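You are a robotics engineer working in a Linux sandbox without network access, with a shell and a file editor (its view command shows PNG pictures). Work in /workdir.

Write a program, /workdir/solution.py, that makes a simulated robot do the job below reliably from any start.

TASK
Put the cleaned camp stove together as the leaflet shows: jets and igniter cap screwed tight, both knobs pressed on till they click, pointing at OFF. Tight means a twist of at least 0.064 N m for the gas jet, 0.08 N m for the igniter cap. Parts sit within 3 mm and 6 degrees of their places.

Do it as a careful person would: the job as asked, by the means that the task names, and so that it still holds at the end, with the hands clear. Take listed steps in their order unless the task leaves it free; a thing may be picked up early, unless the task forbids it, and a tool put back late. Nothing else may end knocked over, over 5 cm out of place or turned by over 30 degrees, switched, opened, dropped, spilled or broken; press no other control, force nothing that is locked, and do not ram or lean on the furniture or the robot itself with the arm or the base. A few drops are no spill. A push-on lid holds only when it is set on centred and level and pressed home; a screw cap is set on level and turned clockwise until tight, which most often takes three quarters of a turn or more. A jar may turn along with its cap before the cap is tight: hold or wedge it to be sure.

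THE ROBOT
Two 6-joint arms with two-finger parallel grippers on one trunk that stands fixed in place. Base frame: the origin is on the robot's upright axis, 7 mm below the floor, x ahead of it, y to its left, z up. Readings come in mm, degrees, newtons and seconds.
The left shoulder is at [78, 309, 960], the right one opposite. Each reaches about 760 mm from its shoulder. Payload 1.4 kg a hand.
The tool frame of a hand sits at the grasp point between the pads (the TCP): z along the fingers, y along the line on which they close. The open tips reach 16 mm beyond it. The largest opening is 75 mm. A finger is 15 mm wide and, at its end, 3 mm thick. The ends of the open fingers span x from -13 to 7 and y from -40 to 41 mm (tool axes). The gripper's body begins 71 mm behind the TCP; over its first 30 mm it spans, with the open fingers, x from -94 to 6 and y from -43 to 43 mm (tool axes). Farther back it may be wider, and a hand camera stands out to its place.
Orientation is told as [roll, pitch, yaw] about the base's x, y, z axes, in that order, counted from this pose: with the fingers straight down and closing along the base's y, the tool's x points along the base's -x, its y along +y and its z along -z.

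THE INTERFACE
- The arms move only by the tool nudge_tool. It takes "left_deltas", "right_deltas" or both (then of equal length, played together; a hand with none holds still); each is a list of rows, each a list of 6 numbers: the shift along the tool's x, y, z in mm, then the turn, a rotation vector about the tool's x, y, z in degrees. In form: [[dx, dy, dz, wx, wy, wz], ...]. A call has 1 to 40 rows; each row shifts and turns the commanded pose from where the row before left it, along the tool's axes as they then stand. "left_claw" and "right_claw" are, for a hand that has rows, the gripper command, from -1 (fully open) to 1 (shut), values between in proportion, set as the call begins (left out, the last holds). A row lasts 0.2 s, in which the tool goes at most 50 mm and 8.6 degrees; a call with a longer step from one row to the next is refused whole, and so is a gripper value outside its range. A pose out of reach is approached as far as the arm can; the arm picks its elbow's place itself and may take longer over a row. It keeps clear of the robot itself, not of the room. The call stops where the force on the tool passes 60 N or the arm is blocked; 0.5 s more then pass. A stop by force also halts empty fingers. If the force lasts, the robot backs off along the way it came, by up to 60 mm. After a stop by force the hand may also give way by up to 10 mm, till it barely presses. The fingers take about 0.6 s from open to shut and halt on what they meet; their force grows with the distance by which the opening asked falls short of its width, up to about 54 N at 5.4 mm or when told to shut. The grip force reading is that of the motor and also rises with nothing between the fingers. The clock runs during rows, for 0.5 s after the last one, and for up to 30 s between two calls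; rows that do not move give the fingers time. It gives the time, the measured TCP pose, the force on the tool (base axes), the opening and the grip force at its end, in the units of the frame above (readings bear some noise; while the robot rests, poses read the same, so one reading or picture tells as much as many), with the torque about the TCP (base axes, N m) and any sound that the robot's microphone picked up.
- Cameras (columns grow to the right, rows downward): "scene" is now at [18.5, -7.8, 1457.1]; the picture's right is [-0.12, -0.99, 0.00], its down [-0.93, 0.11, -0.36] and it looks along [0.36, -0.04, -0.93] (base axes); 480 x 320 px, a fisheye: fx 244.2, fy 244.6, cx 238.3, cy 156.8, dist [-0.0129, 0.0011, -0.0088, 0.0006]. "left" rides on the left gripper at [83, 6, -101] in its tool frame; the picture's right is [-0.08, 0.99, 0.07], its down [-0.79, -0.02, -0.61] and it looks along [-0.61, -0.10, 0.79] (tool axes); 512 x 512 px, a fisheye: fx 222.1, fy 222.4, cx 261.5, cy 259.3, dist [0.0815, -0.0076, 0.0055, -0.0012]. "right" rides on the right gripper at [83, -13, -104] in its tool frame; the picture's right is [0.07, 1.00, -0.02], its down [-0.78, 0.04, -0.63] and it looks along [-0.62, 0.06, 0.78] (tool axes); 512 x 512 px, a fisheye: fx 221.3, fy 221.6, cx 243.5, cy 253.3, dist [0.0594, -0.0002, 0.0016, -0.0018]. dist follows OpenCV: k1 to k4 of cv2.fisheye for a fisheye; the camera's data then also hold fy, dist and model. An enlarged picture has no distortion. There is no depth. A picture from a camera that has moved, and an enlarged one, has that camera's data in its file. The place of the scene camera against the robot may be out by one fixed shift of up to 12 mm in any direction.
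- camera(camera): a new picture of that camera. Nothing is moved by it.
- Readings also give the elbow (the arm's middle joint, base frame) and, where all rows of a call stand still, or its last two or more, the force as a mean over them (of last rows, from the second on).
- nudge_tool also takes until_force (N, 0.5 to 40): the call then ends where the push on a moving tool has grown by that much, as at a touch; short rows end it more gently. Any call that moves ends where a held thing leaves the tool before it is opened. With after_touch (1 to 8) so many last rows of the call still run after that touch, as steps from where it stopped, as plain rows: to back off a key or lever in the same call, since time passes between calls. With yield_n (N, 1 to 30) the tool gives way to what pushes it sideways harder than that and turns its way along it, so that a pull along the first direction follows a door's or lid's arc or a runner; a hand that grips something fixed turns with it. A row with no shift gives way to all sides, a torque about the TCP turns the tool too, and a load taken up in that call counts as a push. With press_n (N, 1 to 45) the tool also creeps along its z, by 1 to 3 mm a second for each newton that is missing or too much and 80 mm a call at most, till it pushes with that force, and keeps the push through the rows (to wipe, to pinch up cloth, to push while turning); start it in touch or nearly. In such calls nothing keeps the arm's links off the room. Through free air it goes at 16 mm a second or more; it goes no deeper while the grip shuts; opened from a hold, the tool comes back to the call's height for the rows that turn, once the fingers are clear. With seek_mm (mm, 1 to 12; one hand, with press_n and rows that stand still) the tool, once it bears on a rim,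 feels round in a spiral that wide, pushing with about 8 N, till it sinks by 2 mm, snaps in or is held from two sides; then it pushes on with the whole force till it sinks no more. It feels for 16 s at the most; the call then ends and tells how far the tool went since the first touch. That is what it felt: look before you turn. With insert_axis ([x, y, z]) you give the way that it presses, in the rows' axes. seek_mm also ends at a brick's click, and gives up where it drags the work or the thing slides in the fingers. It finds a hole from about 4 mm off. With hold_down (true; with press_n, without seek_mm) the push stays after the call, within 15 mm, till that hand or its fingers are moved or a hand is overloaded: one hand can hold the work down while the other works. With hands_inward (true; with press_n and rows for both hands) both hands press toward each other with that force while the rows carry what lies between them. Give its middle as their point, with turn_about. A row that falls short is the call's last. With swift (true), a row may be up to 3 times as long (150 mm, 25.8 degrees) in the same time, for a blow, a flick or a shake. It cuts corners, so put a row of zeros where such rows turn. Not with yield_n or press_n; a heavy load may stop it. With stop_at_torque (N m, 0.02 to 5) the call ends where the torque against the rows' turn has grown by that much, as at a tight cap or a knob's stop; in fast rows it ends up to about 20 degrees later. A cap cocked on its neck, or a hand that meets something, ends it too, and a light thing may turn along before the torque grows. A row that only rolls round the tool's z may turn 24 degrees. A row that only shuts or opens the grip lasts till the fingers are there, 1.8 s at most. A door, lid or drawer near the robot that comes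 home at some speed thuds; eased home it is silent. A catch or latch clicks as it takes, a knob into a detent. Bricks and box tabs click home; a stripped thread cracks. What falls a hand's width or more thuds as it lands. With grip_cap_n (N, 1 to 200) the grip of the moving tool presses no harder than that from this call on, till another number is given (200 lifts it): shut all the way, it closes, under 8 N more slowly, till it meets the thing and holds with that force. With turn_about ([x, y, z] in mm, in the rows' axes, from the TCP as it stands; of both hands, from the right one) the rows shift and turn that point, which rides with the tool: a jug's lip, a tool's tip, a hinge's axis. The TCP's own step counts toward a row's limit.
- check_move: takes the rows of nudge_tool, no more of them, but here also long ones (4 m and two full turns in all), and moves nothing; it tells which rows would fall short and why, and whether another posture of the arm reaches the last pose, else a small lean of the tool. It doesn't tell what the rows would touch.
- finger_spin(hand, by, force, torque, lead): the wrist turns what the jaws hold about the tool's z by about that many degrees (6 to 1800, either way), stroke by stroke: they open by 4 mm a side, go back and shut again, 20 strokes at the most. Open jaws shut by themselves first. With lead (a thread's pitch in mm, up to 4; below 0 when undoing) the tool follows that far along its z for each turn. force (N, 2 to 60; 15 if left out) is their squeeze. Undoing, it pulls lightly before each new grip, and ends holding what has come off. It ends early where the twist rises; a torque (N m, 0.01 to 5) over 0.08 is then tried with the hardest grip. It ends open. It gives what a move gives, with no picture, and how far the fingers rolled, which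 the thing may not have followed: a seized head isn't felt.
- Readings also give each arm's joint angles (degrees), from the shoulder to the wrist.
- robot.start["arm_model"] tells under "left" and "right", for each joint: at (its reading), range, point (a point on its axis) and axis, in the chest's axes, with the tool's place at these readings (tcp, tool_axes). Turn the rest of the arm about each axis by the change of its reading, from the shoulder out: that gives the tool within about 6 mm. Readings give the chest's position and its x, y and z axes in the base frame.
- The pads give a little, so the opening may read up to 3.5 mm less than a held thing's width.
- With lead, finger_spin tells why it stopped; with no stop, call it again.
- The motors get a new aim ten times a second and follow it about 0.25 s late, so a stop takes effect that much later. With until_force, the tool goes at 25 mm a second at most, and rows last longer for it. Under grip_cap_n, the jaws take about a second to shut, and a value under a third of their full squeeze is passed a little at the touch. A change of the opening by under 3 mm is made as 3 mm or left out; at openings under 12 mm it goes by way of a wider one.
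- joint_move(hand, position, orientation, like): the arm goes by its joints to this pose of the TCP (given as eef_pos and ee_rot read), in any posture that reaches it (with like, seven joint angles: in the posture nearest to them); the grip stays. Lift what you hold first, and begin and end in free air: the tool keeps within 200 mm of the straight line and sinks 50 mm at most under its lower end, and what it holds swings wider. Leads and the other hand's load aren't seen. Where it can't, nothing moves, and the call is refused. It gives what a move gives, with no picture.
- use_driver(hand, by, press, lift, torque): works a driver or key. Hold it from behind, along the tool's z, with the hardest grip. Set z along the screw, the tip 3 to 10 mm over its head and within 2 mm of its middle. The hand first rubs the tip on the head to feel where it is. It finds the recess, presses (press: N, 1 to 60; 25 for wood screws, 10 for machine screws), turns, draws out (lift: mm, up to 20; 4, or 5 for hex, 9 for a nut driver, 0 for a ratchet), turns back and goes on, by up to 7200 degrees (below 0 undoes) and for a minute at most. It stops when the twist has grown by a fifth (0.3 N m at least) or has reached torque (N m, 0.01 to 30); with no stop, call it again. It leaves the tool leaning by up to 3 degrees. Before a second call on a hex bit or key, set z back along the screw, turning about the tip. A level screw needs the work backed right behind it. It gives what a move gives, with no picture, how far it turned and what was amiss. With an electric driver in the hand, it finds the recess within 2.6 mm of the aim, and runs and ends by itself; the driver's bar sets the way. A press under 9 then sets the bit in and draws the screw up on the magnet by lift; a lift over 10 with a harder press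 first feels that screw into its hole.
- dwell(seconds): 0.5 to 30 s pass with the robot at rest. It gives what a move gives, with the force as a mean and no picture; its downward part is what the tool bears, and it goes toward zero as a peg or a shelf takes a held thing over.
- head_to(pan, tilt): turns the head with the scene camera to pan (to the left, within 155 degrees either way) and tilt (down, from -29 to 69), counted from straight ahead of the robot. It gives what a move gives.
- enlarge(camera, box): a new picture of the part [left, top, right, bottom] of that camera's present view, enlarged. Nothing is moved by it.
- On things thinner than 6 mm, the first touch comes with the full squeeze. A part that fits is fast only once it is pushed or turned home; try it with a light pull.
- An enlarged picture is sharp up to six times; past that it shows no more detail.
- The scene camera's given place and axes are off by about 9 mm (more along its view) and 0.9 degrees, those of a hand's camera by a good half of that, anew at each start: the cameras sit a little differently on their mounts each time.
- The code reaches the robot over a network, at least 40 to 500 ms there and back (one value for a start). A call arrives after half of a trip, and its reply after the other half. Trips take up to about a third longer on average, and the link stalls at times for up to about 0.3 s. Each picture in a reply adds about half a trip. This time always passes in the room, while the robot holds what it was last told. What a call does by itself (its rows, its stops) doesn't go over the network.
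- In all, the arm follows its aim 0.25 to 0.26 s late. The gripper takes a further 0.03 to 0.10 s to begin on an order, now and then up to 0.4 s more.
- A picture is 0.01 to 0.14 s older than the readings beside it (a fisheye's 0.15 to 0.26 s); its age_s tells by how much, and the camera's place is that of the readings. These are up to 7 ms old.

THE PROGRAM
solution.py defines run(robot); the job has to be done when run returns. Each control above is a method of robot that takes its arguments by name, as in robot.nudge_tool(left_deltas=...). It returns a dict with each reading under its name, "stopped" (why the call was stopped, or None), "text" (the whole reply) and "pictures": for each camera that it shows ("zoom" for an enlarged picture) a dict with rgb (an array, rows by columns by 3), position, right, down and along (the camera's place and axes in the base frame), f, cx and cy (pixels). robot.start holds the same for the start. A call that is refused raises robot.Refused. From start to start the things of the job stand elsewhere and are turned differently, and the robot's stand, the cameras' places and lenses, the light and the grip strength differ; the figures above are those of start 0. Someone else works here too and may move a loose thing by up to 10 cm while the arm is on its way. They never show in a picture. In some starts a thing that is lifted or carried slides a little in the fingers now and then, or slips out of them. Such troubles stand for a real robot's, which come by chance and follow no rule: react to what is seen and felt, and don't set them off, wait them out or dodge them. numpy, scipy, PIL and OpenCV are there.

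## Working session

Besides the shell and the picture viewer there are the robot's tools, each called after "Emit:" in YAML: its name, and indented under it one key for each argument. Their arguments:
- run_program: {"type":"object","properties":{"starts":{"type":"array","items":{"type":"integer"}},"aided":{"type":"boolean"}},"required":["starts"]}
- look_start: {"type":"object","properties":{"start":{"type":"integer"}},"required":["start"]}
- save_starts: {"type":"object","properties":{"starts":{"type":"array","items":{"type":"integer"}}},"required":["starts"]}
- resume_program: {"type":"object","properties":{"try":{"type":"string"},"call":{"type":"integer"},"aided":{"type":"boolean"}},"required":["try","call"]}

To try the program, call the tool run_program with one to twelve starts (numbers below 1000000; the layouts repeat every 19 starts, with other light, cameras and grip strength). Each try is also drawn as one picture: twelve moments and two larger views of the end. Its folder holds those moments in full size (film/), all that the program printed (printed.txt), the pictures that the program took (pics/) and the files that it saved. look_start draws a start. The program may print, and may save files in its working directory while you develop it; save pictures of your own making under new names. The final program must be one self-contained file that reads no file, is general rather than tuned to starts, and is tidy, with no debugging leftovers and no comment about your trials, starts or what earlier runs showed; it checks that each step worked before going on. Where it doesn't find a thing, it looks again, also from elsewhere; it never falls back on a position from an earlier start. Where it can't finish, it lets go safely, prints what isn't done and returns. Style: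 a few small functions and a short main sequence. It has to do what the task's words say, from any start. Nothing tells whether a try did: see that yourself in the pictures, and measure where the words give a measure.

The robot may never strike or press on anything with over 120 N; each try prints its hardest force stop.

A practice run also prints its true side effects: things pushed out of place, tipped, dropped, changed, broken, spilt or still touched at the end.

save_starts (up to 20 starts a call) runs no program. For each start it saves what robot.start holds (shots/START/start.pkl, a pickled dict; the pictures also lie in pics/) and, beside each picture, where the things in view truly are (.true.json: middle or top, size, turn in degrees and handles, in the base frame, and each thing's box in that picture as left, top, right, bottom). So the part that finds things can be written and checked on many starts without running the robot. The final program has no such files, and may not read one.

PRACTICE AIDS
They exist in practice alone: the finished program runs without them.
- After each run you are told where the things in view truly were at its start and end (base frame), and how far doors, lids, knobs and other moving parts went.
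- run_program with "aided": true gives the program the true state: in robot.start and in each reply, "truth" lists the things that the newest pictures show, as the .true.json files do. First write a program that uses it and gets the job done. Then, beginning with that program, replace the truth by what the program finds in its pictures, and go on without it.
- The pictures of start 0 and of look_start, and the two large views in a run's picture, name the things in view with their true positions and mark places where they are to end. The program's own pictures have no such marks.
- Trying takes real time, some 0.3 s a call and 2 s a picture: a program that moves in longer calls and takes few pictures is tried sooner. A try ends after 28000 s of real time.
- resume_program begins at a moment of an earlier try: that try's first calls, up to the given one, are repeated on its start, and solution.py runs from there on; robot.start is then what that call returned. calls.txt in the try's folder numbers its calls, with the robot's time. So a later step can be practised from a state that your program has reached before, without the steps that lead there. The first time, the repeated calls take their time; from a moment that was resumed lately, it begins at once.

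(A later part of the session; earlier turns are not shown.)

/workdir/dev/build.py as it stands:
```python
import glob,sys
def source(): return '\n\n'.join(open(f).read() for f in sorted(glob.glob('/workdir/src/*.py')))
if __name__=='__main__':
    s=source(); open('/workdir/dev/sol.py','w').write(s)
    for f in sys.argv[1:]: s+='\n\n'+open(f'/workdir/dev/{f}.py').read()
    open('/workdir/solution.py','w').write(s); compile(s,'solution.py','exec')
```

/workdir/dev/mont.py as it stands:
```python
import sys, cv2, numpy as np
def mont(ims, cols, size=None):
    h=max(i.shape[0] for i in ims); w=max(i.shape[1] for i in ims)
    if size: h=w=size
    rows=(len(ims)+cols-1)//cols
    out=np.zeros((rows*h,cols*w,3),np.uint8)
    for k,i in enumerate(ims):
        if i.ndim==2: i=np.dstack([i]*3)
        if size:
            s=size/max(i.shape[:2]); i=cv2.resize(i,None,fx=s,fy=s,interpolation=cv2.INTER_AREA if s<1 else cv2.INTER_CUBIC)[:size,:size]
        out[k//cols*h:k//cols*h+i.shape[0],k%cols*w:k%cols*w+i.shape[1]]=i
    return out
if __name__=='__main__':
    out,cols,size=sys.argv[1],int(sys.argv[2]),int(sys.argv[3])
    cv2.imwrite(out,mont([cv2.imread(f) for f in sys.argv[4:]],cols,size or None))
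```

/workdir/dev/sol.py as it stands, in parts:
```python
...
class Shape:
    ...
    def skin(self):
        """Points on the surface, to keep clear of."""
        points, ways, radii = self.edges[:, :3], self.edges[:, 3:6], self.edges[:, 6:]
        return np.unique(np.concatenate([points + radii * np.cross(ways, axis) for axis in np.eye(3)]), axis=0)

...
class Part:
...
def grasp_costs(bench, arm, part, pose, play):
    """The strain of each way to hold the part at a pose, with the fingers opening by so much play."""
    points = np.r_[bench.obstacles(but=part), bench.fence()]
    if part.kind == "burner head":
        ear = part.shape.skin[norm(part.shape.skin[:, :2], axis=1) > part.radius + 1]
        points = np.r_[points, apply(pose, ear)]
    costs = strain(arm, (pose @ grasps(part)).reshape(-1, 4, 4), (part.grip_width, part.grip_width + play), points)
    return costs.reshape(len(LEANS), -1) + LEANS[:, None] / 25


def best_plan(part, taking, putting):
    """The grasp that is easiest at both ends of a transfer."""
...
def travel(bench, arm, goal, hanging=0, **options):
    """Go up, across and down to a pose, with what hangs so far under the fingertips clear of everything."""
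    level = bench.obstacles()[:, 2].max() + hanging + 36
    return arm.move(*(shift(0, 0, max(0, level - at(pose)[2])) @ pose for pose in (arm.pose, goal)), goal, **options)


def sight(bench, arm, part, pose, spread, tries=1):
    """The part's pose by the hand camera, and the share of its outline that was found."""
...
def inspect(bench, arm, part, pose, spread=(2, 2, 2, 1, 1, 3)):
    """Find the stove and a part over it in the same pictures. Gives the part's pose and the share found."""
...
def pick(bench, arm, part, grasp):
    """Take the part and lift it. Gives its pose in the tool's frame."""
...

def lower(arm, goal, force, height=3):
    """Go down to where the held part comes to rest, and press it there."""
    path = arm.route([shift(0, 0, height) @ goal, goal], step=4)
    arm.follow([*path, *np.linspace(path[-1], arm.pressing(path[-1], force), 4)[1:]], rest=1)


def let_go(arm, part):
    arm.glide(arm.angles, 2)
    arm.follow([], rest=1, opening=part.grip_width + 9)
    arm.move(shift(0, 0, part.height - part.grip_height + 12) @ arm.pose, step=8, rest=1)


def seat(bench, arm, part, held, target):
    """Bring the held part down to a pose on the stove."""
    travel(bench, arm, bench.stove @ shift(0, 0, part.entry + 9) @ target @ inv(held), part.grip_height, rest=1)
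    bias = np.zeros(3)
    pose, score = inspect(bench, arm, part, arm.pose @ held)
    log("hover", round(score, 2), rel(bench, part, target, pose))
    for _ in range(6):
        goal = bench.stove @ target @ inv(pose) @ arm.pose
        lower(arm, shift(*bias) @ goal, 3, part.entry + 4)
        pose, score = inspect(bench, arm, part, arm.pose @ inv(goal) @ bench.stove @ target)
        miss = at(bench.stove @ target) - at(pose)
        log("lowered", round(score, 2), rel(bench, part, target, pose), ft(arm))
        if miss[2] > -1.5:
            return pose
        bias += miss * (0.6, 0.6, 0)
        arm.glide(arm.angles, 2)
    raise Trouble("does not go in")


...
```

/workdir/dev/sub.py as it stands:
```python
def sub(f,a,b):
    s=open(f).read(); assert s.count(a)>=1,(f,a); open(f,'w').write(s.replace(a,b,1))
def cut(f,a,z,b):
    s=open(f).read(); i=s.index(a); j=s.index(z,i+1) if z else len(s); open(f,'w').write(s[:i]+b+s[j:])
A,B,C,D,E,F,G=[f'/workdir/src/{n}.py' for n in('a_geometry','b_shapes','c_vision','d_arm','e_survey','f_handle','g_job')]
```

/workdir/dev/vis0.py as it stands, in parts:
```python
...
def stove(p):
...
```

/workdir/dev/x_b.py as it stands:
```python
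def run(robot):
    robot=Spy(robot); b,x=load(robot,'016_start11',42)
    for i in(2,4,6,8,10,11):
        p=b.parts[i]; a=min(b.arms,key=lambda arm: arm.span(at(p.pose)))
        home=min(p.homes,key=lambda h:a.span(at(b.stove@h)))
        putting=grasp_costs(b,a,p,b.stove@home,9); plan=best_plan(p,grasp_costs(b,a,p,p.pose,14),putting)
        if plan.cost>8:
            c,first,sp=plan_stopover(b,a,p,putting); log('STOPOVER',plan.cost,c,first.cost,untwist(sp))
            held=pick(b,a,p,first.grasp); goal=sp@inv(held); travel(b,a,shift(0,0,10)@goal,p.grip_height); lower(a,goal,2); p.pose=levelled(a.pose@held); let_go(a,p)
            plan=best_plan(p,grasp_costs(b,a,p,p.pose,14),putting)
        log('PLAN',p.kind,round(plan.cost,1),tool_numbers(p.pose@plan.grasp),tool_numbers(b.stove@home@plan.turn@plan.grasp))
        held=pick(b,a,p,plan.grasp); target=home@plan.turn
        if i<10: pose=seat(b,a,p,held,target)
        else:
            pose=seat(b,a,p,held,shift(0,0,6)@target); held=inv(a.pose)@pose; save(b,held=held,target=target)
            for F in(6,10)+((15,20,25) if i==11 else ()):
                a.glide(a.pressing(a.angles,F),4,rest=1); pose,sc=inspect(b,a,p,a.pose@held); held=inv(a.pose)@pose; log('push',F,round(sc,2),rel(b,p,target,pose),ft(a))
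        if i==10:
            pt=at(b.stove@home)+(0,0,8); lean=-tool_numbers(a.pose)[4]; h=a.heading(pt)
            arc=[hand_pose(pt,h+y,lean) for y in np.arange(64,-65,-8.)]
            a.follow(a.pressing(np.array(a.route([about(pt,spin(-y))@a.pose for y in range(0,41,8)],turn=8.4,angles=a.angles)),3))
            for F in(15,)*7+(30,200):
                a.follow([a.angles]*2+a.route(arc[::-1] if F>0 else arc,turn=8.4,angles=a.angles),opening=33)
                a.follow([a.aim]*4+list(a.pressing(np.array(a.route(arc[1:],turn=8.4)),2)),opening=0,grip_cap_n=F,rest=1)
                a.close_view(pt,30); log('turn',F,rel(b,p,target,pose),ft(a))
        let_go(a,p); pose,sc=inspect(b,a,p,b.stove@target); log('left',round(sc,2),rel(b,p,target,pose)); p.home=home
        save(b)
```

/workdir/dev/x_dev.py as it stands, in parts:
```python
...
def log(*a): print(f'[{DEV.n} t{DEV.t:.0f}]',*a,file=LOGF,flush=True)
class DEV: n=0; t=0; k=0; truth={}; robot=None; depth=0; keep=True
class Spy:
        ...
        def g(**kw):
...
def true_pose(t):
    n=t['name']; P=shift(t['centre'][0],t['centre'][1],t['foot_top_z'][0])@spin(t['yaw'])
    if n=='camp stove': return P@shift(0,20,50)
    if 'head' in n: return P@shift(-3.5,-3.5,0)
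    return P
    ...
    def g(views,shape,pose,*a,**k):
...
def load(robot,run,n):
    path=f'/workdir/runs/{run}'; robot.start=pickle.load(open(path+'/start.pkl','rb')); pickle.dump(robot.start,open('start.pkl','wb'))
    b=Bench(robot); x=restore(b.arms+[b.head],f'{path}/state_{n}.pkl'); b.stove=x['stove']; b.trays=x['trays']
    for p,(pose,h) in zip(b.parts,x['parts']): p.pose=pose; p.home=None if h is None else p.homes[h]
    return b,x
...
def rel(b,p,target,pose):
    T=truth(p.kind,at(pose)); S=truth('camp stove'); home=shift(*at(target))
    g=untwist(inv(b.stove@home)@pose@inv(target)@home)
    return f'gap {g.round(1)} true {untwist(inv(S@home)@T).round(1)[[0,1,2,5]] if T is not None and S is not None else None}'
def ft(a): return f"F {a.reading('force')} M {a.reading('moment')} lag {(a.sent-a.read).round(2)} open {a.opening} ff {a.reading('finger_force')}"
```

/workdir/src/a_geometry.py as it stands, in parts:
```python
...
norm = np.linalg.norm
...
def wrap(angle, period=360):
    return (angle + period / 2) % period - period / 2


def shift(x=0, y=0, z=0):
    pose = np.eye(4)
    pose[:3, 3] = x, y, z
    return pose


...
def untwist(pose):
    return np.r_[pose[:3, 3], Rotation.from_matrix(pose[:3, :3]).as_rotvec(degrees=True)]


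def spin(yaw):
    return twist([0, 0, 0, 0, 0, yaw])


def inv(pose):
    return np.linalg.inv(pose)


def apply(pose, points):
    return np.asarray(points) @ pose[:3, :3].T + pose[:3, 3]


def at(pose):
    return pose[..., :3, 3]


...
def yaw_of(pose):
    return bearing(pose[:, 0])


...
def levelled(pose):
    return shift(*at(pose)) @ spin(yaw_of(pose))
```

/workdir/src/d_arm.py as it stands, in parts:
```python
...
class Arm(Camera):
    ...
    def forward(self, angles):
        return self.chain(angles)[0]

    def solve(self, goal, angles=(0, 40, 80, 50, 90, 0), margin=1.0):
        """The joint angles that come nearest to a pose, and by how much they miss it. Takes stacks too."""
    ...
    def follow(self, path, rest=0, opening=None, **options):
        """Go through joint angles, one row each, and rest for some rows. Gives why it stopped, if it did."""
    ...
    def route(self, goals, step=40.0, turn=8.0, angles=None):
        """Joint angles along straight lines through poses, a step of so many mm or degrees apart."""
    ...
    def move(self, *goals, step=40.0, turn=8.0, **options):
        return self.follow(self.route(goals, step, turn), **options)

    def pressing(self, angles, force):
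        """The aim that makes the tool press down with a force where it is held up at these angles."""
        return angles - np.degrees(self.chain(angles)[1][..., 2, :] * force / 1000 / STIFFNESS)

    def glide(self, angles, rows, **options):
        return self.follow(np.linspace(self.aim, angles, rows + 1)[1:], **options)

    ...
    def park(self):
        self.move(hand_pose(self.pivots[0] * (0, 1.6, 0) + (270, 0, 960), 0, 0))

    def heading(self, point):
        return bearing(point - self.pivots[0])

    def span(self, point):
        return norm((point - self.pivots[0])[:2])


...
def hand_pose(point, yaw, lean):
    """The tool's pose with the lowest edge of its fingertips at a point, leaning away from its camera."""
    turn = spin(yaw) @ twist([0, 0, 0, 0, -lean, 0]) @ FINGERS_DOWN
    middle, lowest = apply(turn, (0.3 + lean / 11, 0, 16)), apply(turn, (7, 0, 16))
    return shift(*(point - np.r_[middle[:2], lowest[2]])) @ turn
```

```bash
cd /workdir && grep 'fit#' runs/020_start11/log.txt | sed -n '/^\[131/,/^\[154/p'; cat > dev/M <<'E'
#!/bin/bash
# M run cols size n_i ...
r=$1; c=$2; s=$3; shift 3; f=""; for k in "$@"; do n=${k%_*}; i=0; [[ $k == *_* ]] && i=${k#*_}; f="$f runs/$r/dbg/$(printf %04d $n)_$i.jpg"; done; python3 dev/mont.py /tmp/m.png $c $s $f
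E
chmod +x dev/M; n=$(grep -m1 '^\[134' runs/020_start11/log.txt | sed 's/.*fit#\([0-9]*\).*/\1/'); dev/M 020_start11 3 512 $n $((n+1)) $((n+3)) $((n+5)) $((n+7)) $((n+8))_1
```

```text
[131 t224]   fit#36 sight 0.73 [-0.74  2.21  0.52 -0.29 -0.1   0.4 ]
[134 t229]   fit#37 sight 0.71 [-0.33 -0.35  0.13 -0.45 -0.23 -0.07]
[137 t233]   fit#38 sight 0.70 [ 0.41 -0.19  0.11 -0.3  -0.23 -0.05]
[140 t237]   fit#39 inspect 0.66 [ 0.2  -1.18 -2.08 -0.38 -0.13 -0.26]
[140 t237]   fit#40 inspect 0.57 [-3.68 -0.22 -2.51  0.58  2.68  0.52]
[143 t241]   fit#41 inspect 0.67 [-0.75  0.35 -1.2  -0.27 -0.04  0.07]
[143 t241]   fit#42 inspect 0.69 [ 0.59 -0.29  0.09 -0.32  0.06 -0.57]
[147 t248]   fit#43 inspect 0.68 [ 0.35 -0.3   0.28 -0.38 -0.12  0.04]
[147 t248]   fit#44 inspect 0.56 [ 0.87  2.35  3.33  0.35 -0.95  0.24]
[152 t254]   fit#45 inspect 0.62 [-1.92  2.68  1.32 -0.26 -0.29  0.21]
[152 t254]   fit#46 inspect 0.36 [-4.88  1.1  -0.46  1.11  0.92 -2.07]
[154 t259]   fit#47 sight 0.59 [-1.38  3.    2.54  0.04 -0.01  0.18]
```

View /tmp/m.png

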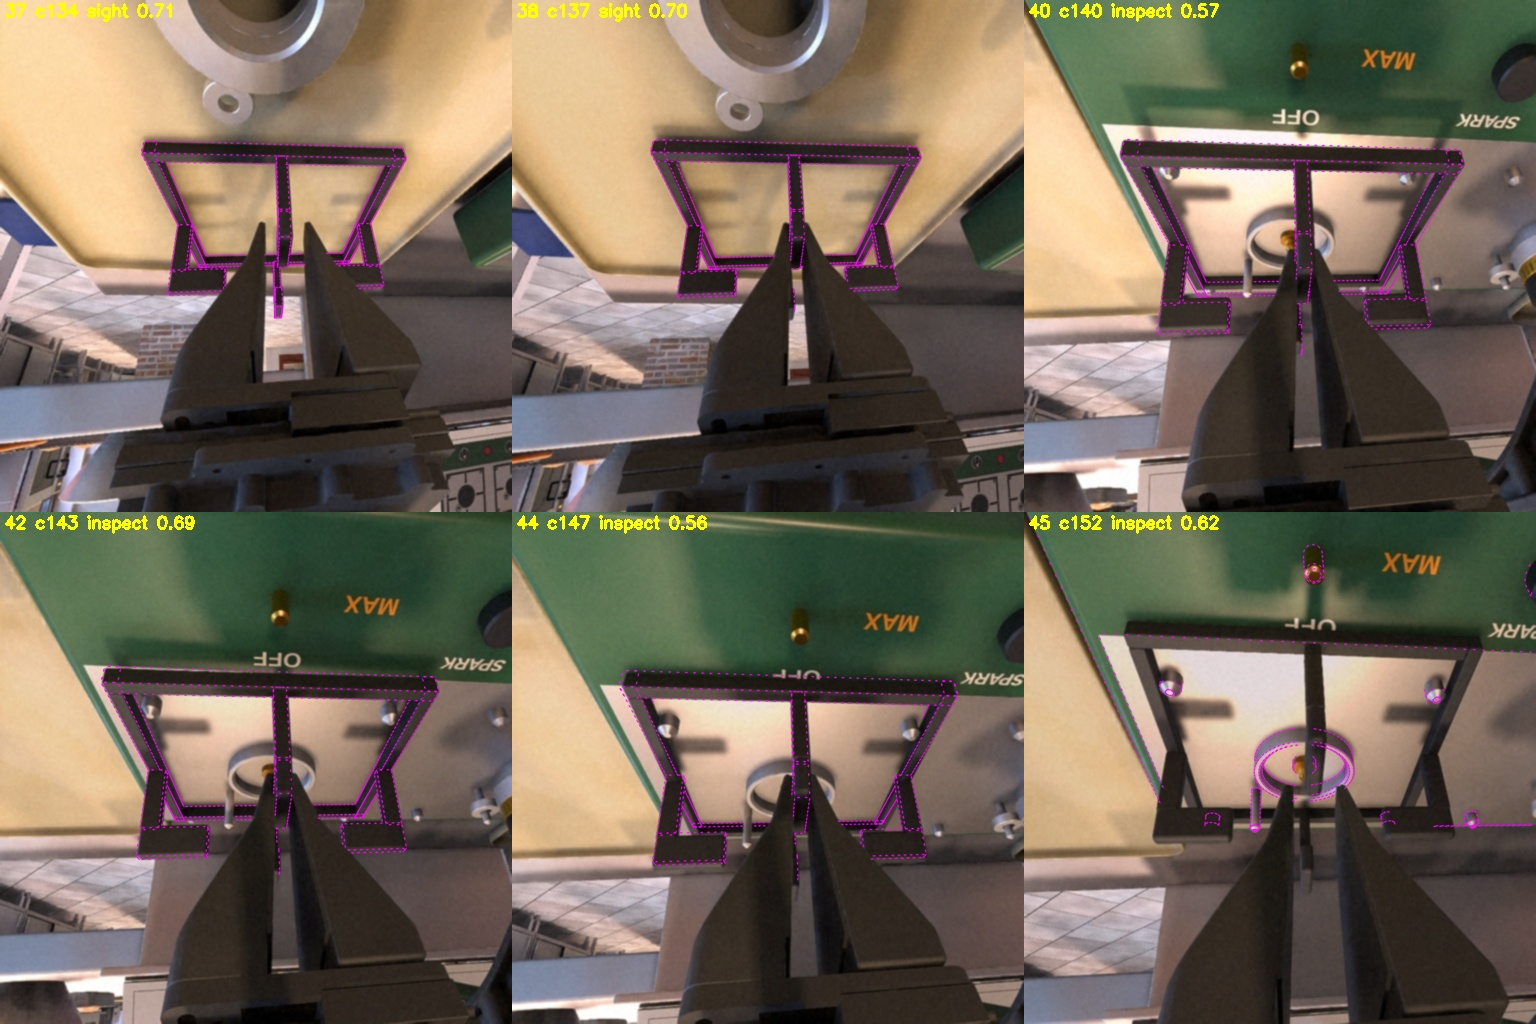

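```bash
cd /workdir && PYTHONPATH=dev python3 - <<'E'
from sub import *
for f in('dev/x_dev.py','dev/tools.py'): sub(f,'shift(0,20,50)','shift(0,18.3,50)')
sub(F,'''    if part.kind == "burner head":
        ear = part.shape.skin[norm(part.shape.skin[:, :2], axis=1) > part.radius + 1]
        points = np.r_[points, apply(pose, ear)]
''','''    if part.kind == "burner head":
        points = np.r_[points, apply(pose, part.shape.skin)]
    points = points[norm((points - at(pose))[:, :2], axis=1) > part.radius + 1]
''')
cut(F,'def lower(','def let_go','''def lower(arm, goal, force, lag, height=3):
    """Go down to where the held part comes to rest, and press it there."""
    path = arm.route([shift(0, 0, height) @ goal, goal], step=4, angles=arm.angles) + lag
    arm.follow([*path, *np.linspace(path[-1], arm.pressing(path[-1], force), 4)[1:]], rest=1)


''')
sub(F,'    bias = np.zeros(3)\n','    lag = 0.9 * (arm.aim - arm.angles)\n')
sub(F,'lower(arm, shift(*bias) @ goal, 3, part.entry + 4)','lower(arm, goal, 3, lag, part.entry + 4)')
sub(F,'        bias += miss * (0.6, 0.6, 0)\n','        lag = lag + arm.solve(shift(*miss * (0.6, 0.6, 0)) @ arm.pose, arm.angles)[0] - arm.angles\n')
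sub('dev/x_b.py','''    for i in(2,4,6,8,10,11):''','''    p=b.parts[8]; a=b.arms[1]
    yaw=wrap(a.heading(at(p.pose))-yaw_of(p.pose)); yaw=90*round(yaw/90); log(yaw)
    for name,g,w in(('deep',spin(yaw)@hand_pose(np.array([-49,0,28]),0,25),5),('side',spin(yaw)@hand_pose(np.array([0,49.3,36]),0,30),31.4)):
        Part.grip_width=property(lambda s:w if s.period==90 else 2*s.radius)
        held=pick(b,a,p,g); 
        a.move(shift(0,0,60)@p.pose@g,rest=3)
        for k in range(3):
            pose,sc=sight(b,a,p,a.pose@held,(5,5,5,4,4,3),tries=6); log(name,round(sc,2),untwist(g@inv(a.pose)@pose),ft(a),at(a.pose)-at(a.forward(a.aim)),[t['tilt'] for t in DEV.truth if 'support' in t['name']]); held=inv(a.pose)@pose
            if k<2: a.move(shift(-30,100,110)@p.pose@g,shift(0,0,60)@p.pose@g,rest=3)
        lower(a,levelled(p.pose)@inv(held),6,a.aim-a.angles); let_go(a,p); p.pose=levelled(p.pose)
    travel(b,a,shift(0,0,60)@a.pose); a.park()
    for i in(10,11):''')
E
python3 dev/build.py x_dev x_b
```

```text
(no output)
```

Emit:
resume_program:
  try: "016_start11"
  call: 42
  aided: true

```text
start 11: the program crashed; ended at 312 s after 109 calls; force stops 0; side effects: stove knob large is still touched; picture: runs/021_start11/film.png
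truly, at the start (base frame, mm): camp stove middle [513.0, 18.0, 781.0], turned -85.0 degrees; small burner head middle [515.0, 295.0, 759.0], turned 147.0 degrees; small flame ring middle [429.0, 293.0, 759.0], turned -103.0 degrees; small burner cap middle [409.0, 410.0, 756.0], turned 125.0 degrees; pan support middle [638.0, 349.0, 775.0], turned 90.0 degrees; large burner head middle [534.0, -304.0, 759.0], turned -47.0 degrees; large flame ring middle [426.0, -277.0, 759.0], turned 55.0 degrees; large burner cap middle [471.0, -355.0, 756.0], turned 176.0 degrees; pan support middle [658.0, -258.0, 775.0], turned 105.0 degrees; gas knob middle [450.0, 228.0, 762.0], turned -17.0 degrees; gas jet middle [496.0, -216.0, 756.0], turned 102.0 degrees; gas knob middle [440.0, -196.0, 762.0], turned -177.0 degrees; igniter cap middle [484.0, 408.0, 758.0], turned 4.0 degrees; beige parts tray middle [551.0, 334.0, 750.0], turned -84.0 degrees; beige parts tray middle [568.0, -287.0, 750.0], turned -84.0 degrees
truly, at the end (base frame, mm): camp stove middle [513.0, 18.0, 781.0], turned -85.0 degrees; small flame ring middle [429.0, 293.0, 759.0], turned -103.0 degrees; small burner cap middle [409.0, 410.0, 756.0], turned 125.0 degrees; pan support middle [638.0, 349.0, 775.0], turned 90.0 degrees; large burner head middle [535.0, -304.0, 759.0], turned -47.0 degrees; large flame ring middle [426.0, -277.0, 759.0], turned 55.0 degrees; large burner cap middle [471.0, -355.0, 756.0], turned 176.0 degrees; pan support middle [662.0, -254.0, 775.0], turned 106.0 degrees; gas jet middle [496.0, -216.0, 756.0], turned 102.0 degrees; gas knob middle [436.0, -130.0, 853.0], turned -128.0 degrees; igniter cap middle [426.0, 10.0, 803.0], turned 23.0 degrees; beige parts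 tray middle [568.0, -287.0, 750.0], turned -84.0 degrees; beige parts tray middle [551.0, 334.0, 750.0], turned -84.0 degrees; camp stove leaflet middle [781.0, 49.0, 1030.0], turned -84.0 degrees; green parts tray middle [627.0, -229.0, 491.0], turned -76.0 degrees
Traceback (most recent call last):
  File "solution.py", line 1125, in run
    pose=seat(b,a,p,held,shift(0,0,6)@target); held=inv(a.pose)@pose; save(b,held=held,target=target)
  File "solution.py", line 993, in seat
    travel(bench, arm, bench.stove @ shift(0, 0, part.entry + 9) @ target @ inv(held), part.grip_height, rest=1)
    ~~~~~~^^^^^^^^^^^^^^^^^^^^^^^^^^^^^^^^^^^^^^^^^^^^^^^^^^^^^^^^^^^^^^^^^^^^^^^^^^^^^^^^^^^^^^^^^^^^^^^^^^^^^^
  File "solution.py", line 931, in travel
    return arm.move(*(shift(0, 0, max(0, level - at(pose)[2])) @ pose for pose in (arm.pose, goal)), goal, **options)
           ~~~~~~~~^^^^^^^^^^^^^^^^^^^^^^^^^^^^^^^^^^^^^^^^^^^^^^^^^^^^^^^^^^^^^^^^^^^^^^^^^^^^^^^^^^^^^^^^^^^^^^^^^^
  File "solution.py", line 669, in move
    return self.follow(self.route(goals, step, turn), **options)
           ~~~~~~~~~~~^^^^^^^^^^^^^^^^^^^^^^^^^^^^^^^^^^^^^^^^^^
  File "solution.py", line 639, in follow
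    self.halt()
    ~~~~~~~~~^^
  File "solution.py", line 652, in halt
    self.reply = self.robot.joint_move(hand=self.name, position=self.reading("eef_pos").tolist(),
                 ~~~~~~~~~~~~~~~~~~~~~^^^^^^^^^^^^^^^^^^^^^^^^^^^^^^^^^^^^^^^^^^^^^^^^^^^^^^^^^^^
  File "solution.py", line 1031, in g
    try: r=f(**kw)
           ~^^^^^^
Refused: it found no way there; nothing moved
```

```bash
cd /workdir; dev/L
```

```text
[42 t0] 0
[44 t83] seen pan support 0.73 [1.3 1.4 0.2 0.6 0.4]
[47 t88] seen pan support 0.71 [0.7 1.1 0.6 0.6 0.5] to go [-1.91 -0.75 -1.83]
[49 t90] seen pan support 0.71 [ 0.8 -0.1  0.7  0.4  0.5] to go [ 2.05 -0.01  4.82]
[51 t93] seen pan support 0.71 [ 0.8 -0.7  0.8  0.4  0.5] to go [ 0.79 -0.08 -0.46]
[52 t95] gripped 5.9 49.7
[54 t96] held 0.69 [ 0.5 -1.6  4.1  0.5  1.8] vs plan [ 1.16 -0.21 -0.23 -0.15 -0.34 -0.18]
[56 t99] deep 0.69 [ 1.17 -0.18 -0.02 -0.27 -0.47 -0.22] F [ 0.4 -0.1 -4.5] M [-0.02  0.13  0.04] lag [-0.2  -1.8  -2.81 -0.53 -0.41  0.26] open 5.9 ff 49.8 [-18.22  -2.43 -24.61] [0, 4]
[58 t103] deep 0.68 [ 1.15 -0.13 -0.06 -0.3  -0.44 -0.2 ] F [-6.2 -0.4 -3.9] M [-0.09  0.17 -0.1 ] lag [-0.12 -1.52  0.37 -2.84 -1.08 -0.43] open 5.9 ff 49.5 [-12.85  -4.12 -19.77] [0, 4]
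[60 t107] deep 0.69 [ 1.18 -0.1  -0.06 -0.29 -0.43 -0.2 ] F [ 0.8  0.6 -3.3] M [-0.1   0.2  -0.07] lag [ 0.05 -1.31 -0.55 -1.96 -0.99 -0.06] open 5.9 ff 50.4 [-12.97  -5.67 -21.91] [0, 4]
[66 t118] seen pan support 0.71 [ 1.8  0.2  0.4 -0.4  0.5]
[69 t124] seen pan support 0.72 [ 1.7  1.1  0.3 -0.3  0.4] to go [-1.28  0.73 -1.29]
[70 t126] gripped 31.9 50.3
[72 t128] held 0.71 [ 0.9  1.1  5.1 -0.2  2.1] vs plan [-0.5  -0.02  0.23 -0.3  -0.57 -0.22]
[74 t130] side 0.71 [-0.49 -0.05  0.44 -0.4  -0.75 -0.2 ] F [ 0.8 -0.2 -5.3] M [ 0.12 -0.01 -0.02] lag [ 0.08 -2.25 -1.85 -0.55  0.58  0.13] open 31.9 ff 49.9 [-13.7   -0.37 -25.71] [0, 4]
[76 t134] side 0.73 [-0.09  0.05 -2.37 -0.22 -1.05 -0.18] F [-4.4 -0.9 -2. ] M [ 0.14  0.04 -0.05] lag [ 0.08  0.   -1.52 -0.86  0.32 -0.44] open 31.6 ff 49.8 [-10.47  -3.12 -17.05] [0, 3]
[78 t138] side 0.73 [-0.12  0.04 -2.4  -0.22 -1.   -0.18] F [-3.2  0.1 -2.3] M [ 0.1   0.1  -0.04] lag [ 0.02  0.94 -2.57 -0.98 -0.08 -0.58] open 31.6 ff 49.6 [-13.4   -3.97 -14.07] [0, 3]
[84 t153] PLAN igniter cap 1.8 [486.5  408.18 769.68   0.     0.   -13.7 ] [427.63  10.53 815.     0.     0.     5.  ]
[86 t156] seen igniter cap 0.58 [0.8 3.1 2.4 0.  0. ]
[89 t160] seen igniter cap 0.6 [0.2 5.5 2.1 0.  0. ] to go [-1.18  2.47 -0.84]
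[91 t162] seen igniter cap 0.63 [0.1 5.1 2.3 0.  0. ] to go [ 2.26 -0.28 -0.08]
[92 t165] gripped 24.6 50.0
[94 t166] held 0.66 [0.  4.9 3.9 0.  0.3] vs plan [ 1.82 -0.32  0.13  0.53 -0.18 -0.08]
[97 t171] hover 0.65 gap [ 1.5 -0.9 16.3  0.1  0.1 -0.5] true [  2.3  -0.8  17.  107. ]
[100 t175] lowered 0.66 gap [-0.4  0.9 -0.6 -0.  -0.2  0.5] true [  0.4   0.3   0.  107. ] F [-1.7  0.5  2.7] M [-0.09  0.08 -0.03] lag [-0.14  1.92 -0.35  0.56  0.77  0.1 ] open 24.6 ff 49.6
[100 t175] STATE 100
[103 t178] push 6 0.66 gap [-0.3  0.9  5.3 -0.1 -0.2  0.6] true [  0.4   0.3   6.  107. ] F [ 3.2 -2.7  8.9] M [0.03 0.08 0.  ] lag [-0.15  2.48  1.1  -0.36  1.32  0.13] open 24.6 ff 50.1
[106 t181] push 10 0.66 gap [-0.3  0.9  5.3 -0.2 -0.2  0.9] true [  0.4   0.3   6.  106. ] F [ 3.  -0.9 10.5] M [0.22 0.04 0.01] lag [-0.04  3.82  1.46 -0.49  1.95 -0.02] open 24.6 ff 50.0
[110 t197] turn 15 gap [-0.3  0.9  5.3 -0.2 -0.2  0.9] true [  0.4   0.3   5.  -61. ] F [ 3.7 -2.7  0.7] M [ 0.   -0.05  0.04] lag [ 0.39 -0.44  0.43  0.07 -0.58 -0.59] open 25.2 ff 13.6
[113 t209] turn 15 gap [-0.3  0.9  5.3 -0.2 -0.2  0.9] true [  0.4   0.3   5.  173. ] F [ 3.4 -3.4  2. ] M [ 0.05 -0.02  0.  ] lag [ 0.48 -0.27  0.38 -0.11 -0.43  0.04] open 25.2 ff 14.2
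[116 t220] turn 15 gap [-0.3  0.9  5.3 -0.2 -0.2  0.9] true [ 0.4  0.3  4.  46. ] F [ 3.2 -2.3  1.6] M [0.   0.01 0.03] lag [ 0.5  -0.62  0.88 -0.35 -0.32 -0.25] open 25.5 ff 14.1
[119 t231] turn 15 gap [-0.3  0.9  5.3 -0.2 -0.2  0.9] true [  0.4   0.3   3.  -81. ] F [ 4.4 -3.2  1.4] M [0.02 0.08 0.06] lag [ 0.45 -0.6   0.8  -0.37 -0.49 -0.21] open 25.5 ff 13.3
[122 t243] turn 15 gap [-0.3  0.9  5.3 -0.2 -0.2  0.9] true [  0.4   0.3   3.  151. ] F [-3.4  3.1  0.5] M [ 0.04 -0.02  0.  ] lag [ 0.45  0.23 -0.56  0.75 -0.16  0.03] open 25.2 ff 14.1
[125 t254] turn 15 gap [-0.3  0.9  5.3 -0.2 -0.2  0.9] true [ 0.4  0.3  2.  24. ] F [ 3.3 -1.3  0.8] M [-0.03 -0.1   0.02] lag [ 0.55 -0.2   0.21  0.13 -0.17 -0.34] open 25.2 ff 14.1
[128 t265] turn 15 gap [-0.3  0.9  5.3 -0.2 -0.2  0.9] true [   0.4    0.3    1.  -103. ] F [ 4.  -2.6  1.9] M [0.04 0.05 0.02] lag [ 0.56 -0.34  0.49 -0.12 -0.22 -0.07] open 25.5 ff 12.1
[131 t276] turn 30 gap [-0.3  0.9  5.3 -0.2 -0.2  0.9] true [  0.4   0.3   0.  130. ] F [-0.4  0.7  1.1] M [0.   0.07 0.09] lag [ 0.58 -0.   -0.24  0.45 -0.32 -0.15] open 25.2 ff 29.4
[134 t287] turn 200 gap [-0.3  0.9  5.3 -0.2 -0.2  0.9] true [  0.4   0.3   0.  108. ] F [ 4.9 -4.4  0.8] M [0.05 0.17 0.28] lag [ 0.65  0.13 -0.3   0.88  0.06 -1.79] open 24.9 ff 49.8
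[139 t292] left 0.63 gap [ 1.  -0.2 -0.7 -0.2  0.  -0.3] true [  0.4   0.3   0.  108. ]
[139 t292] STATE 139
[139 t292] PLAN gas knob 2.5 [ 442.42 -196.8   767.7     0.      0.    -74.4 ] [436.25 -68.76 815.17  -0.37   0.33  25.23]
[141 t297] seen gas knob 0.66 [-1.1  1.4  0.5  0.5  0.1]
[144 t302] seen gas knob 0.71 [-1.4  2.4  1.1  0.7  0.1] to go [-2.34 -0.87 -0.39]
[146 t305] seen gas knob 0.71 [-1.4  1.   0.8  0.6  0.1] to go [ 0.32 -0.42  1.46]
[147 t307] gripped 32.5 49.6
[149 t308] held 0.75 [-0.9  0.7  1.4 -0.   1.2] vs plan [-0.58  0.58  1.68  0.82 -0.59 -0.59]
[150 t312]   TEXT nudge_tool right hand out of reach, approached as far as the arm can: row 9 (row 9: the arm would meet the other arm; short by 5.0 mm and 4.0 degrees)
[150 t312] REFUSED joint_move it found no way there; nothing moved
    try: r=f(**kw)
           ~^^^^^^
           ~~~~~~~~~~~~^^
Refused: it found no way there; nothing moved
```

```bash
cd /workdir
cat > dev/x_c.py <<'E'
def run(robot):
    robot=Spy(robot); b,x=load(robot,'016_start11',42)
    for i,dy in((11,0),(12,12)):
        p=b.parts[i]; a=min(b.arms,key=lambda arm: arm.span(at(p.pose)))
        home=min(p.homes,key=lambda h:a.span(at(b.stove@h)))
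        putting=grasp_costs(b,a,p,b.stove@home,9); plan=best_plan(p,grasp_costs(b,a,p,p.pose,14),putting)
        held=pick(b,a,p,plan.grasp); target=home@plan.turn
        pose=seat(b,a,p,held,shift(0,0,7)@target@spin(dy)); held=inv(a.pose)@pose
        a.glide(a.pressing(a.angles,6),3,rest=1); pose,sc=inspect(b,a,p,a.pose@held); log('push',round(sc,2),rel(b,p,target,pose),ft(a))
        let_go(a,p); pose,sc=inspect(b,a,p,pose); log('left',round(sc,2),rel(b,p,target,pose))
        top=hand_pose(at(pose)+(0,0,27),yaw_of(pose)+90,10)
        a.move(shift(0,0,10)@top,opening=0,rest=2); lower(a,top,2,.9*(a.aim-a.angles)); q=a.angles
        for F in(6,12,18,24,30,36,44):
            a.glide(a.pressing(q,F),3,rest=1); log(list(a.reply)[-6:],a.reply['text'][-80:]); pose,sc=sight(b,a,p,pose,(3,3,3,1,1,5),3); log('press',F,round(sc,2),rel(b,p,target,pose),ft(a),at(a.pose)-at(top))
            if 'click' in a.reply['text']: break
        a.glide(a.angles,4); a.move(shift(0,0,20)@top,step=8,rest=1); pose,sc=inspect(b,a,p,pose); log('left',round(sc,2),rel(b,p,target,pose)); p.home=home
        travel(b,a,shift(0,0,60)@a.pose); a.park()
E
python3 dev/build.py x_dev x_c
```

```text
(no output)
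```

Emit:
resume_program:
  try: "016_start11"
  call: 42
  aided: true

```text
start 11: the program ran to its end; ended at 203 s after 88 calls; force stops 0; side effects: none; picture: runs/022_start11/film.png
truly, at the start (base frame, mm): camp stove middle [513.0, 18.0, 781.0], turned -85.0 degrees; small burner head middle [515.0, 295.0, 759.0], turned 147.0 degrees; small flame ring middle [429.0, 293.0, 759.0], turned -103.0 degrees; small burner cap middle [409.0, 410.0, 756.0], turned 125.0 degrees; pan support middle [638.0, 349.0, 775.0], turned 90.0 degrees; large burner head middle [534.0, -304.0, 759.0], turned -47.0 degrees; large flame ring middle [426.0, -277.0, 759.0], turned 55.0 degrees; large burner cap middle [471.0, -355.0, 756.0], turned 176.0 degrees; pan support middle [658.0, -258.0, 775.0], turned 105.0 degrees; gas knob middle [450.0, 228.0, 762.0], turned -17.0 degrees; gas jet middle [496.0, -216.0, 756.0], turned 102.0 degrees; gas knob middle [440.0, -196.0, 762.0], turned -177.0 degrees; igniter cap middle [484.0, 408.0, 758.0], turned 4.0 degrees; beige parts tray middle [551.0, 334.0, 750.0], turned -84.0 degrees; beige parts tray middle [568.0, -287.0, 750.0], turned -84.0 degrees
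truly, at the end (base frame, mm): camp stove middle [513.0, 18.0, 781.0], turned -85.0 degrees; small burner head middle [515.0, 295.0, 759.0], turned 147.0 degrees; small flame ring middle [429.0, 293.0, 759.0], turned -103.0 degrees; small burner cap middle [409.0, 410.0, 756.0], turned 125.0 degrees; pan support middle [638.0, 349.0, 775.0], turned 90.0 degrees; large burner head middle [534.0, -303.0, 759.0], turned -47.0 degrees; large flame ring middle [426.0, -277.0, 759.0], turned 55.0 degrees; large burner cap middle [471.0, -355.0, 756.0], turned 176.0 degrees; pan support middle [658.0, -258.0, 775.0], turned 105.0 degrees; gas jet middle [521.0, 221.0, 756.0], turned 74.0 degrees; gas knob middle [419.0, 92.0, 807.0], turned -73.0 degrees; gas jet middle [496.0, -216.0, 756.0], turned 102.0 degrees; gas knob middle [433.0, -72.0, 807.0], turned -84.0 degrees; igniter cap middle [484.0, 408.0, 758.0], turned 4.0 degrees; beige parts tray middle [551.0, 334.0, 750.0], turned -84.0 degrees; beige parts tray middle [568.0, -287.0, 750.0], turned -84.0 degrees
```

```bash
cd /workdir; dev/L
```

```text
[44 t83] seen gas knob 0.66 [-1.   1.6  0.8  0.5  0.1]
[47 t88] seen gas knob 0.72 [-1.5  2.1  0.8  0.7  0.1] to go [-1.06 -1.84 -0.15]
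[48 t90] gripped 32.2 50.3
[50 t92] held 0.76 [-2.1  2.4  1.4  0.1  1.3] vs plan [-0.71  0.99  0.86  0.92 -0.58  0.11]
[53 t96] hover 0.75 gap [ 0.3  4.  19.2  0.4 -0.2 -0.9] true [ 1.   4.1 19.   0. ]
[56 t101] lowered 0.74 gap [-0.1 -0.6 -5.1  0.1 -0.2  0.4] true [ 0.7  0.2 -6.   1. ] F [3.6 2.5 3.4] M [-0.01  0.01 -0.01] lag [ 0.15  1.05  0.3   0.58  0.28 -0.04] open 32.2 ff 50.0
[59 t104] push 0.75 gap [-0.1 -0.6  1.7  0.1 -0.2  0.5] true [0.7 0.2 1.  1. ] F [1.7 0.5 8.7] M [0.05 0.   0.  ] lag [ 0.15  2.35  1.   -0.53  0.44 -0.19] open 32.2 ff 49.8
[64 t110] left 0.72 gap [-0.4 -0.6  1.9  0.  -0.4  0.8] true [0.7 0.2 1.  1. ]
[67 t117] ["right joints allow a turn about the tool's z of", 'chest position', 'chest axes', 'head pan, tilt', 'truth', 'pictures']  0.0, 0.0001], [0.0, 1.0, 0.0], [-0.0001, 0.0, 1.0]]
head pan, tilt: [0.1, 52.0]
[68 t117] press 6 0.72 gap [-0.7 -1.1 -0.2  0.5 -0.2  1.4] true [0.7 0.2 1.  1. ] F [-1.7 -0.7  7.6] M [0.06 0.05 0.06] lag [0.11 2.44 0.99 0.28 0.22 0.29] open 0.0 ff 38.6 [-1.62  1.05 -1.98]
[69 t119] ["right joints allow a turn about the tool's z of", 'chest position', 'chest axes', 'head pan, tilt', 'truth', 'pictures']  0.0, 0.0002], [0.0, 1.0, 0.0], [-0.0002, 0.0, 1.0]]
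head pan, tilt: [0.1, 52.0]
[70 t119] press 12 0.73 gap [-0.3 -1.7 -0.6  2.  -0.2  1.2] true [0.7 0.2 0.  1. ] F [-0.2  0.  12.2] M [0.05 0.03 0.  ] lag [0.14 4.13 1.87 0.1  0.42 0.12] open 0.0 ff 38.5 [-2.66  0.57 -3.21]
[71 t122]   TEXT nudge_tool heard: snap
[71 t122] ['chest position', 'chest axes', 'head pan, tilt', 'heard', 'truth', 'pictures'] ], [0.0, 1.0, 0.0], [-0.0003, 0.0, 1.0]]
head pan, tilt: [0.1, 52.0]
heard: snap
[72 t122] press 18 0.74 gap [-0.5 -1.2 -3.1  0.6 -0.2  1.2] true [0.7 0.2 0.  1. ] F [ 0.7  1.  18.1] M [0.05 0.09 0.01] lag [0.1  5.81 2.78 0.38 0.38 0.12] open 0.0 ff 38.2 [-1.85  0.84 -4.49]
[73 t124] ["right joints allow a turn about the tool's z of", 'chest position', 'chest axes', 'head pan, tilt', 'truth', 'pictures']  0.0, 0.0003], [0.0, 1.0, 0.0], [-0.0003, 0.0, 1.0]]
head pan, tilt: [0.1, 52.0]
[74 t124] press 24 0.74 gap [ 0.3 -1.8 -4.2 -0.1 -0.2  1.3] true [0.7 0.2 0.  1. ] F [-1.2 -0.3 23. ] M [ 0.11  0.03 -0.03] lag [0.19 7.41 3.8  0.23 0.54 0.17] open 0.0 ff 38.7 [-2.    0.08 -5.81]
[75 t126] ["right joints allow a turn about the tool's z of", 'chest position', 'chest axes', 'head pan, tilt', 'truth', 'pictures'] .0004], [0.0, 1.0, -0.0001], [-0.0004, 0.0001, 1.0]]
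head pan, tilt: [0.1, 52.0]
[76 t126] press 30 0.74 gap [ 1.5 -5.6 -9.4 -0.9 -0.6  1.2] true [0.7 0.2 0.  1. ] F [ 0.1 -0.3 28.3] M [0.05 0.03 0.  ] lag [0.14 8.65 4.51 0.05 0.72 0.16] open 0.0 ff 38.6 [ -5.05  -1.13 -10.9 ]
[77 t128] ["right joints allow a turn about the tool's z of", 'chest position', 'chest axes', 'head pan, tilt', 'truth', 'pictures'] .0005], [0.0, 1.0, -0.0001], [-0.0005, 0.0001, 1.0]]
head pan, tilt: [0.1, 52.0]
[78 t128] press 36 0.74 gap [  0.9  -6.8 -10.5  -1.2  -0.7   1.4] true [0.7 0.2 0.  1. ] F [ 2.2 -0.3 34.1] M [ 0.11 -0.03 -0.01] lag [ 0.02 10.27  5.49 -0.01  0.86  0.14] open 0.0 ff 38.7 [ -5.99  -0.54 -12.25]
[79 t131] ["right joints allow a turn about the tool's z of", 'chest position', 'chest axes', 'head pan, tilt', 'truth', 'pictures'] .0006], [0.0, 1.0, -0.0001], [-0.0006, 0.0001, 1.0]]
head pan, tilt: [0.1, 52.0]
[80 t131] press 44 0.74 gap [  1.1  -7.4 -11.2  -1.4  -0.7   1.4] true [0.7 0.2 0.  1. ] F [ 2.5  0.  41.5] M [ 0.18  0.02 -0.05] lag [ 0.04 12.49  6.93 -0.16  1.1   0.2 ] open 0.0 ff 38.7 [ -6.37  -0.74 -13.06]
[84 t135] left 0.26 gap [ -0.9 -11.2 -10.5  -1.3  -0.4   1.7] true [0.7 0.2 0.  1. ]
[88 t145] seen gas knob 0.67 [-0.4  0.6  1.1 -0.2  0.1]
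[91 t150] seen gas knob 0.69 [-0.6  0.9  1.3 -0.4  0.1] to go [-0.66  2.01 -1.2 ]
[92 t152] gripped 32.8 49.9
[94 t154] held 0.73 [-1.2  0.7  2.4 -0.4  0.8] vs plan [-0.4   1.78 -1.09  0.88  0.58  0.19]
[97 t158] hover 0.73 gap [ 2.4  0.9 22.2  0.8 -0.5  0.3] true [ 3.2  1.2 22.  12. ]
[100 t162] lowered 0.71 gap [-0.7 -0.6 -4.8 -0.7  0.3 -0.9] true [ 0.1  0.5 -6.  12. ] F [0.1 0.2 2.4] M [0.01 0.01 0.03] lag [-0.18  1.04  0.47 -0.04  0.44  0.05] open 32.8 ff 49.7
[103 t165] push 0.71 gap [-0.8 -0.8  2.  -0.8  0.4 11.1] true [ 0.1  0.5  1.  12. ] F [-0.1  0.2  5.2] M [ 0.02 -0.03  0.01] lag [-0.02  2.24  0.93 -0.37  1.25 -0.21] open 32.8 ff 49.9
[108 t171] left 0.67 gap [-0.6 -0.7  2.1 -0.2  0.2 11.2] true [ 0.1  0.5  1.  12. ]
[111 t178] ["left joints allow a turn about the tool's z of", 'chest position', 'chest axes', 'head pan, tilt', 'truth', 'pictures']  0.0, 0.0001], [0.0, 1.0, 0.0], [-0.0001, 0.0, 1.0]]
head pan, tilt: [0.1, 52.0]
[112 t178] press 6 0.71 gap [-2.5  0.4 -0.2  0.5  0.3 11.5] true [ 0.1  0.5  1.  12. ] F [-3.   1.2  6.6] M [ 0.04  0.06 -0.01] lag [-0.18  2.2   1.24 -0.05  0.6   0.08] open 0.0 ff 37.0 [-0.47  0.77 -2.03]
[113 t181] ["left joints allow a turn about the tool's z of", 'chest position', 'chest axes', 'head pan, tilt', 'truth', 'pictures']  0.0, 0.0002], [0.0, 1.0, 0.0], [-0.0002, 0.0, 1.0]]
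head pan, tilt: [0.1, 52.0]
[114 t181] press 12 0.72 gap [-2.6 -0.3 -1.4  1.5  0.6 11.4] true [ 0.  -0.5  0.  12. ] F [ 1.6 -1.8 13.7] M [ 0.1   0.06 -0.02] lag [-0.11  3.72  1.96  0.17  1.09 -0.01] open 0.0 ff 36.5 [-1.35  0.69 -3.93]
[115 t183]   TEXT nudge_tool heard: snap
[115 t183] ['chest position', 'chest axes', 'head pan, tilt', 'heard', 'truth', 'pictures'] , 1.0, 0.0001], [-0.0002, -0.0001, 1.0]]
head pan, tilt: [0.1, 52.0]
heard: snap
[116 t183] press 18 0.72 gap [-2.1 -0.  -4.2  0.4  0.5 11.6] true [ 0.1  0.5  0.  12. ] F [ 0.4  0.4 17.1] M [0.07 0.02 0.01] lag [-0.14  5.26  2.7   0.68  1.21 -0.05] open 0.0 ff 36.3 [-0.88  0.3  -5.62]
[117 t185] ["left joints allow a turn about the tool's z of", 'chest position', 'chest axes', 'head pan, tilt', 'truth', 'pictures'] .0003], [0.0, 1.0, 0.0001], [-0.0003, -0.0001, 1.0]]
head pan, tilt: [0.1, 52.0]
[118 t185] press 24 0.72 gap [-2.  -0.7 -5.  -0.2  0.5 11.5] true [ 0.1  0.5  0.  12. ] F [-0.1  0.2 21.9] M [0.07 0.06 0.03] lag [-0.09  6.68  3.85  0.48  1.56 -0.04] open 0.0 ff 36.6 [-1.27  0.22 -6.49]
[119 t188] ["left joints allow a turn about the tool's z of", 'chest position', 'chest axes', 'head pan, tilt', 'truth', 'pictures'] .0004], [0.0, 1.0, 0.0001], [-0.0004, -0.0001, 1.0]]
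head pan, tilt: [0.1, 52.0]
[120 t188] press 30 0.72 gap [-3.7 -2.9 -7.9 -0.7  0.8 11.5] true [ 0.1  0.5  0.  12. ] F [ 0.5  0.2 27.4] M [ 0.03  0.11 -0.01] lag [ 0.04  8.04  4.53  0.48  1.95 -0.04] open 0.0 ff 36.2 [-3.12  1.56 -9.52]
[121 t190] ["left joints allow a turn about the tool's z of", 'chest position', 'chest axes', 'head pan, tilt', 'truth', 'pictures'] .0004], [0.0, 1.0, 0.0001], [-0.0004, -0.0001, 1.0]]
head pan, tilt: [0.1, 52.0]
[122 t190] press 36 0.7 gap [ -3.9  -4.8 -11.8  -1.    1.   11.3] true [ 0.1  0.5  0.  12. ] F [ 0.6  0.5 30.5] M [0.06 0.02 0.01] lag [-0.01  9.06  5.57  0.42  2.3  -0.04] open 0.0 ff 36.8 [ -4.66   1.46 -13.38]
[123 t192] ["left joints allow a turn about the tool's z of", 'chest position', 'chest axes', 'head pan, tilt', 'truth', 'pictures'] .0005], [0.0, 1.0, 0.0001], [-0.0005, -0.0001, 1.0]]
head pan, tilt: [0.1, 52.0]
[124 t192] press 44 0.72 gap [ -4.   -5.7 -13.1  -1.1   1.3  11.4] true [ 0.1  0.5  0.  12. ] F [-0.6 -0.4 36.7] M [ 0.12  0.02 -0.05] lag [-0.03 11.34  6.35  0.93  2.77 -0.09] open 0.0 ff 35.5 [ -5.48   1.36 -14.93]
[128 t197] left 0.23 gap [-0.3 -4.7 -9.4 -1.3  1.4 10.2] true [ 0.1  0.5  0.  12. ]
```

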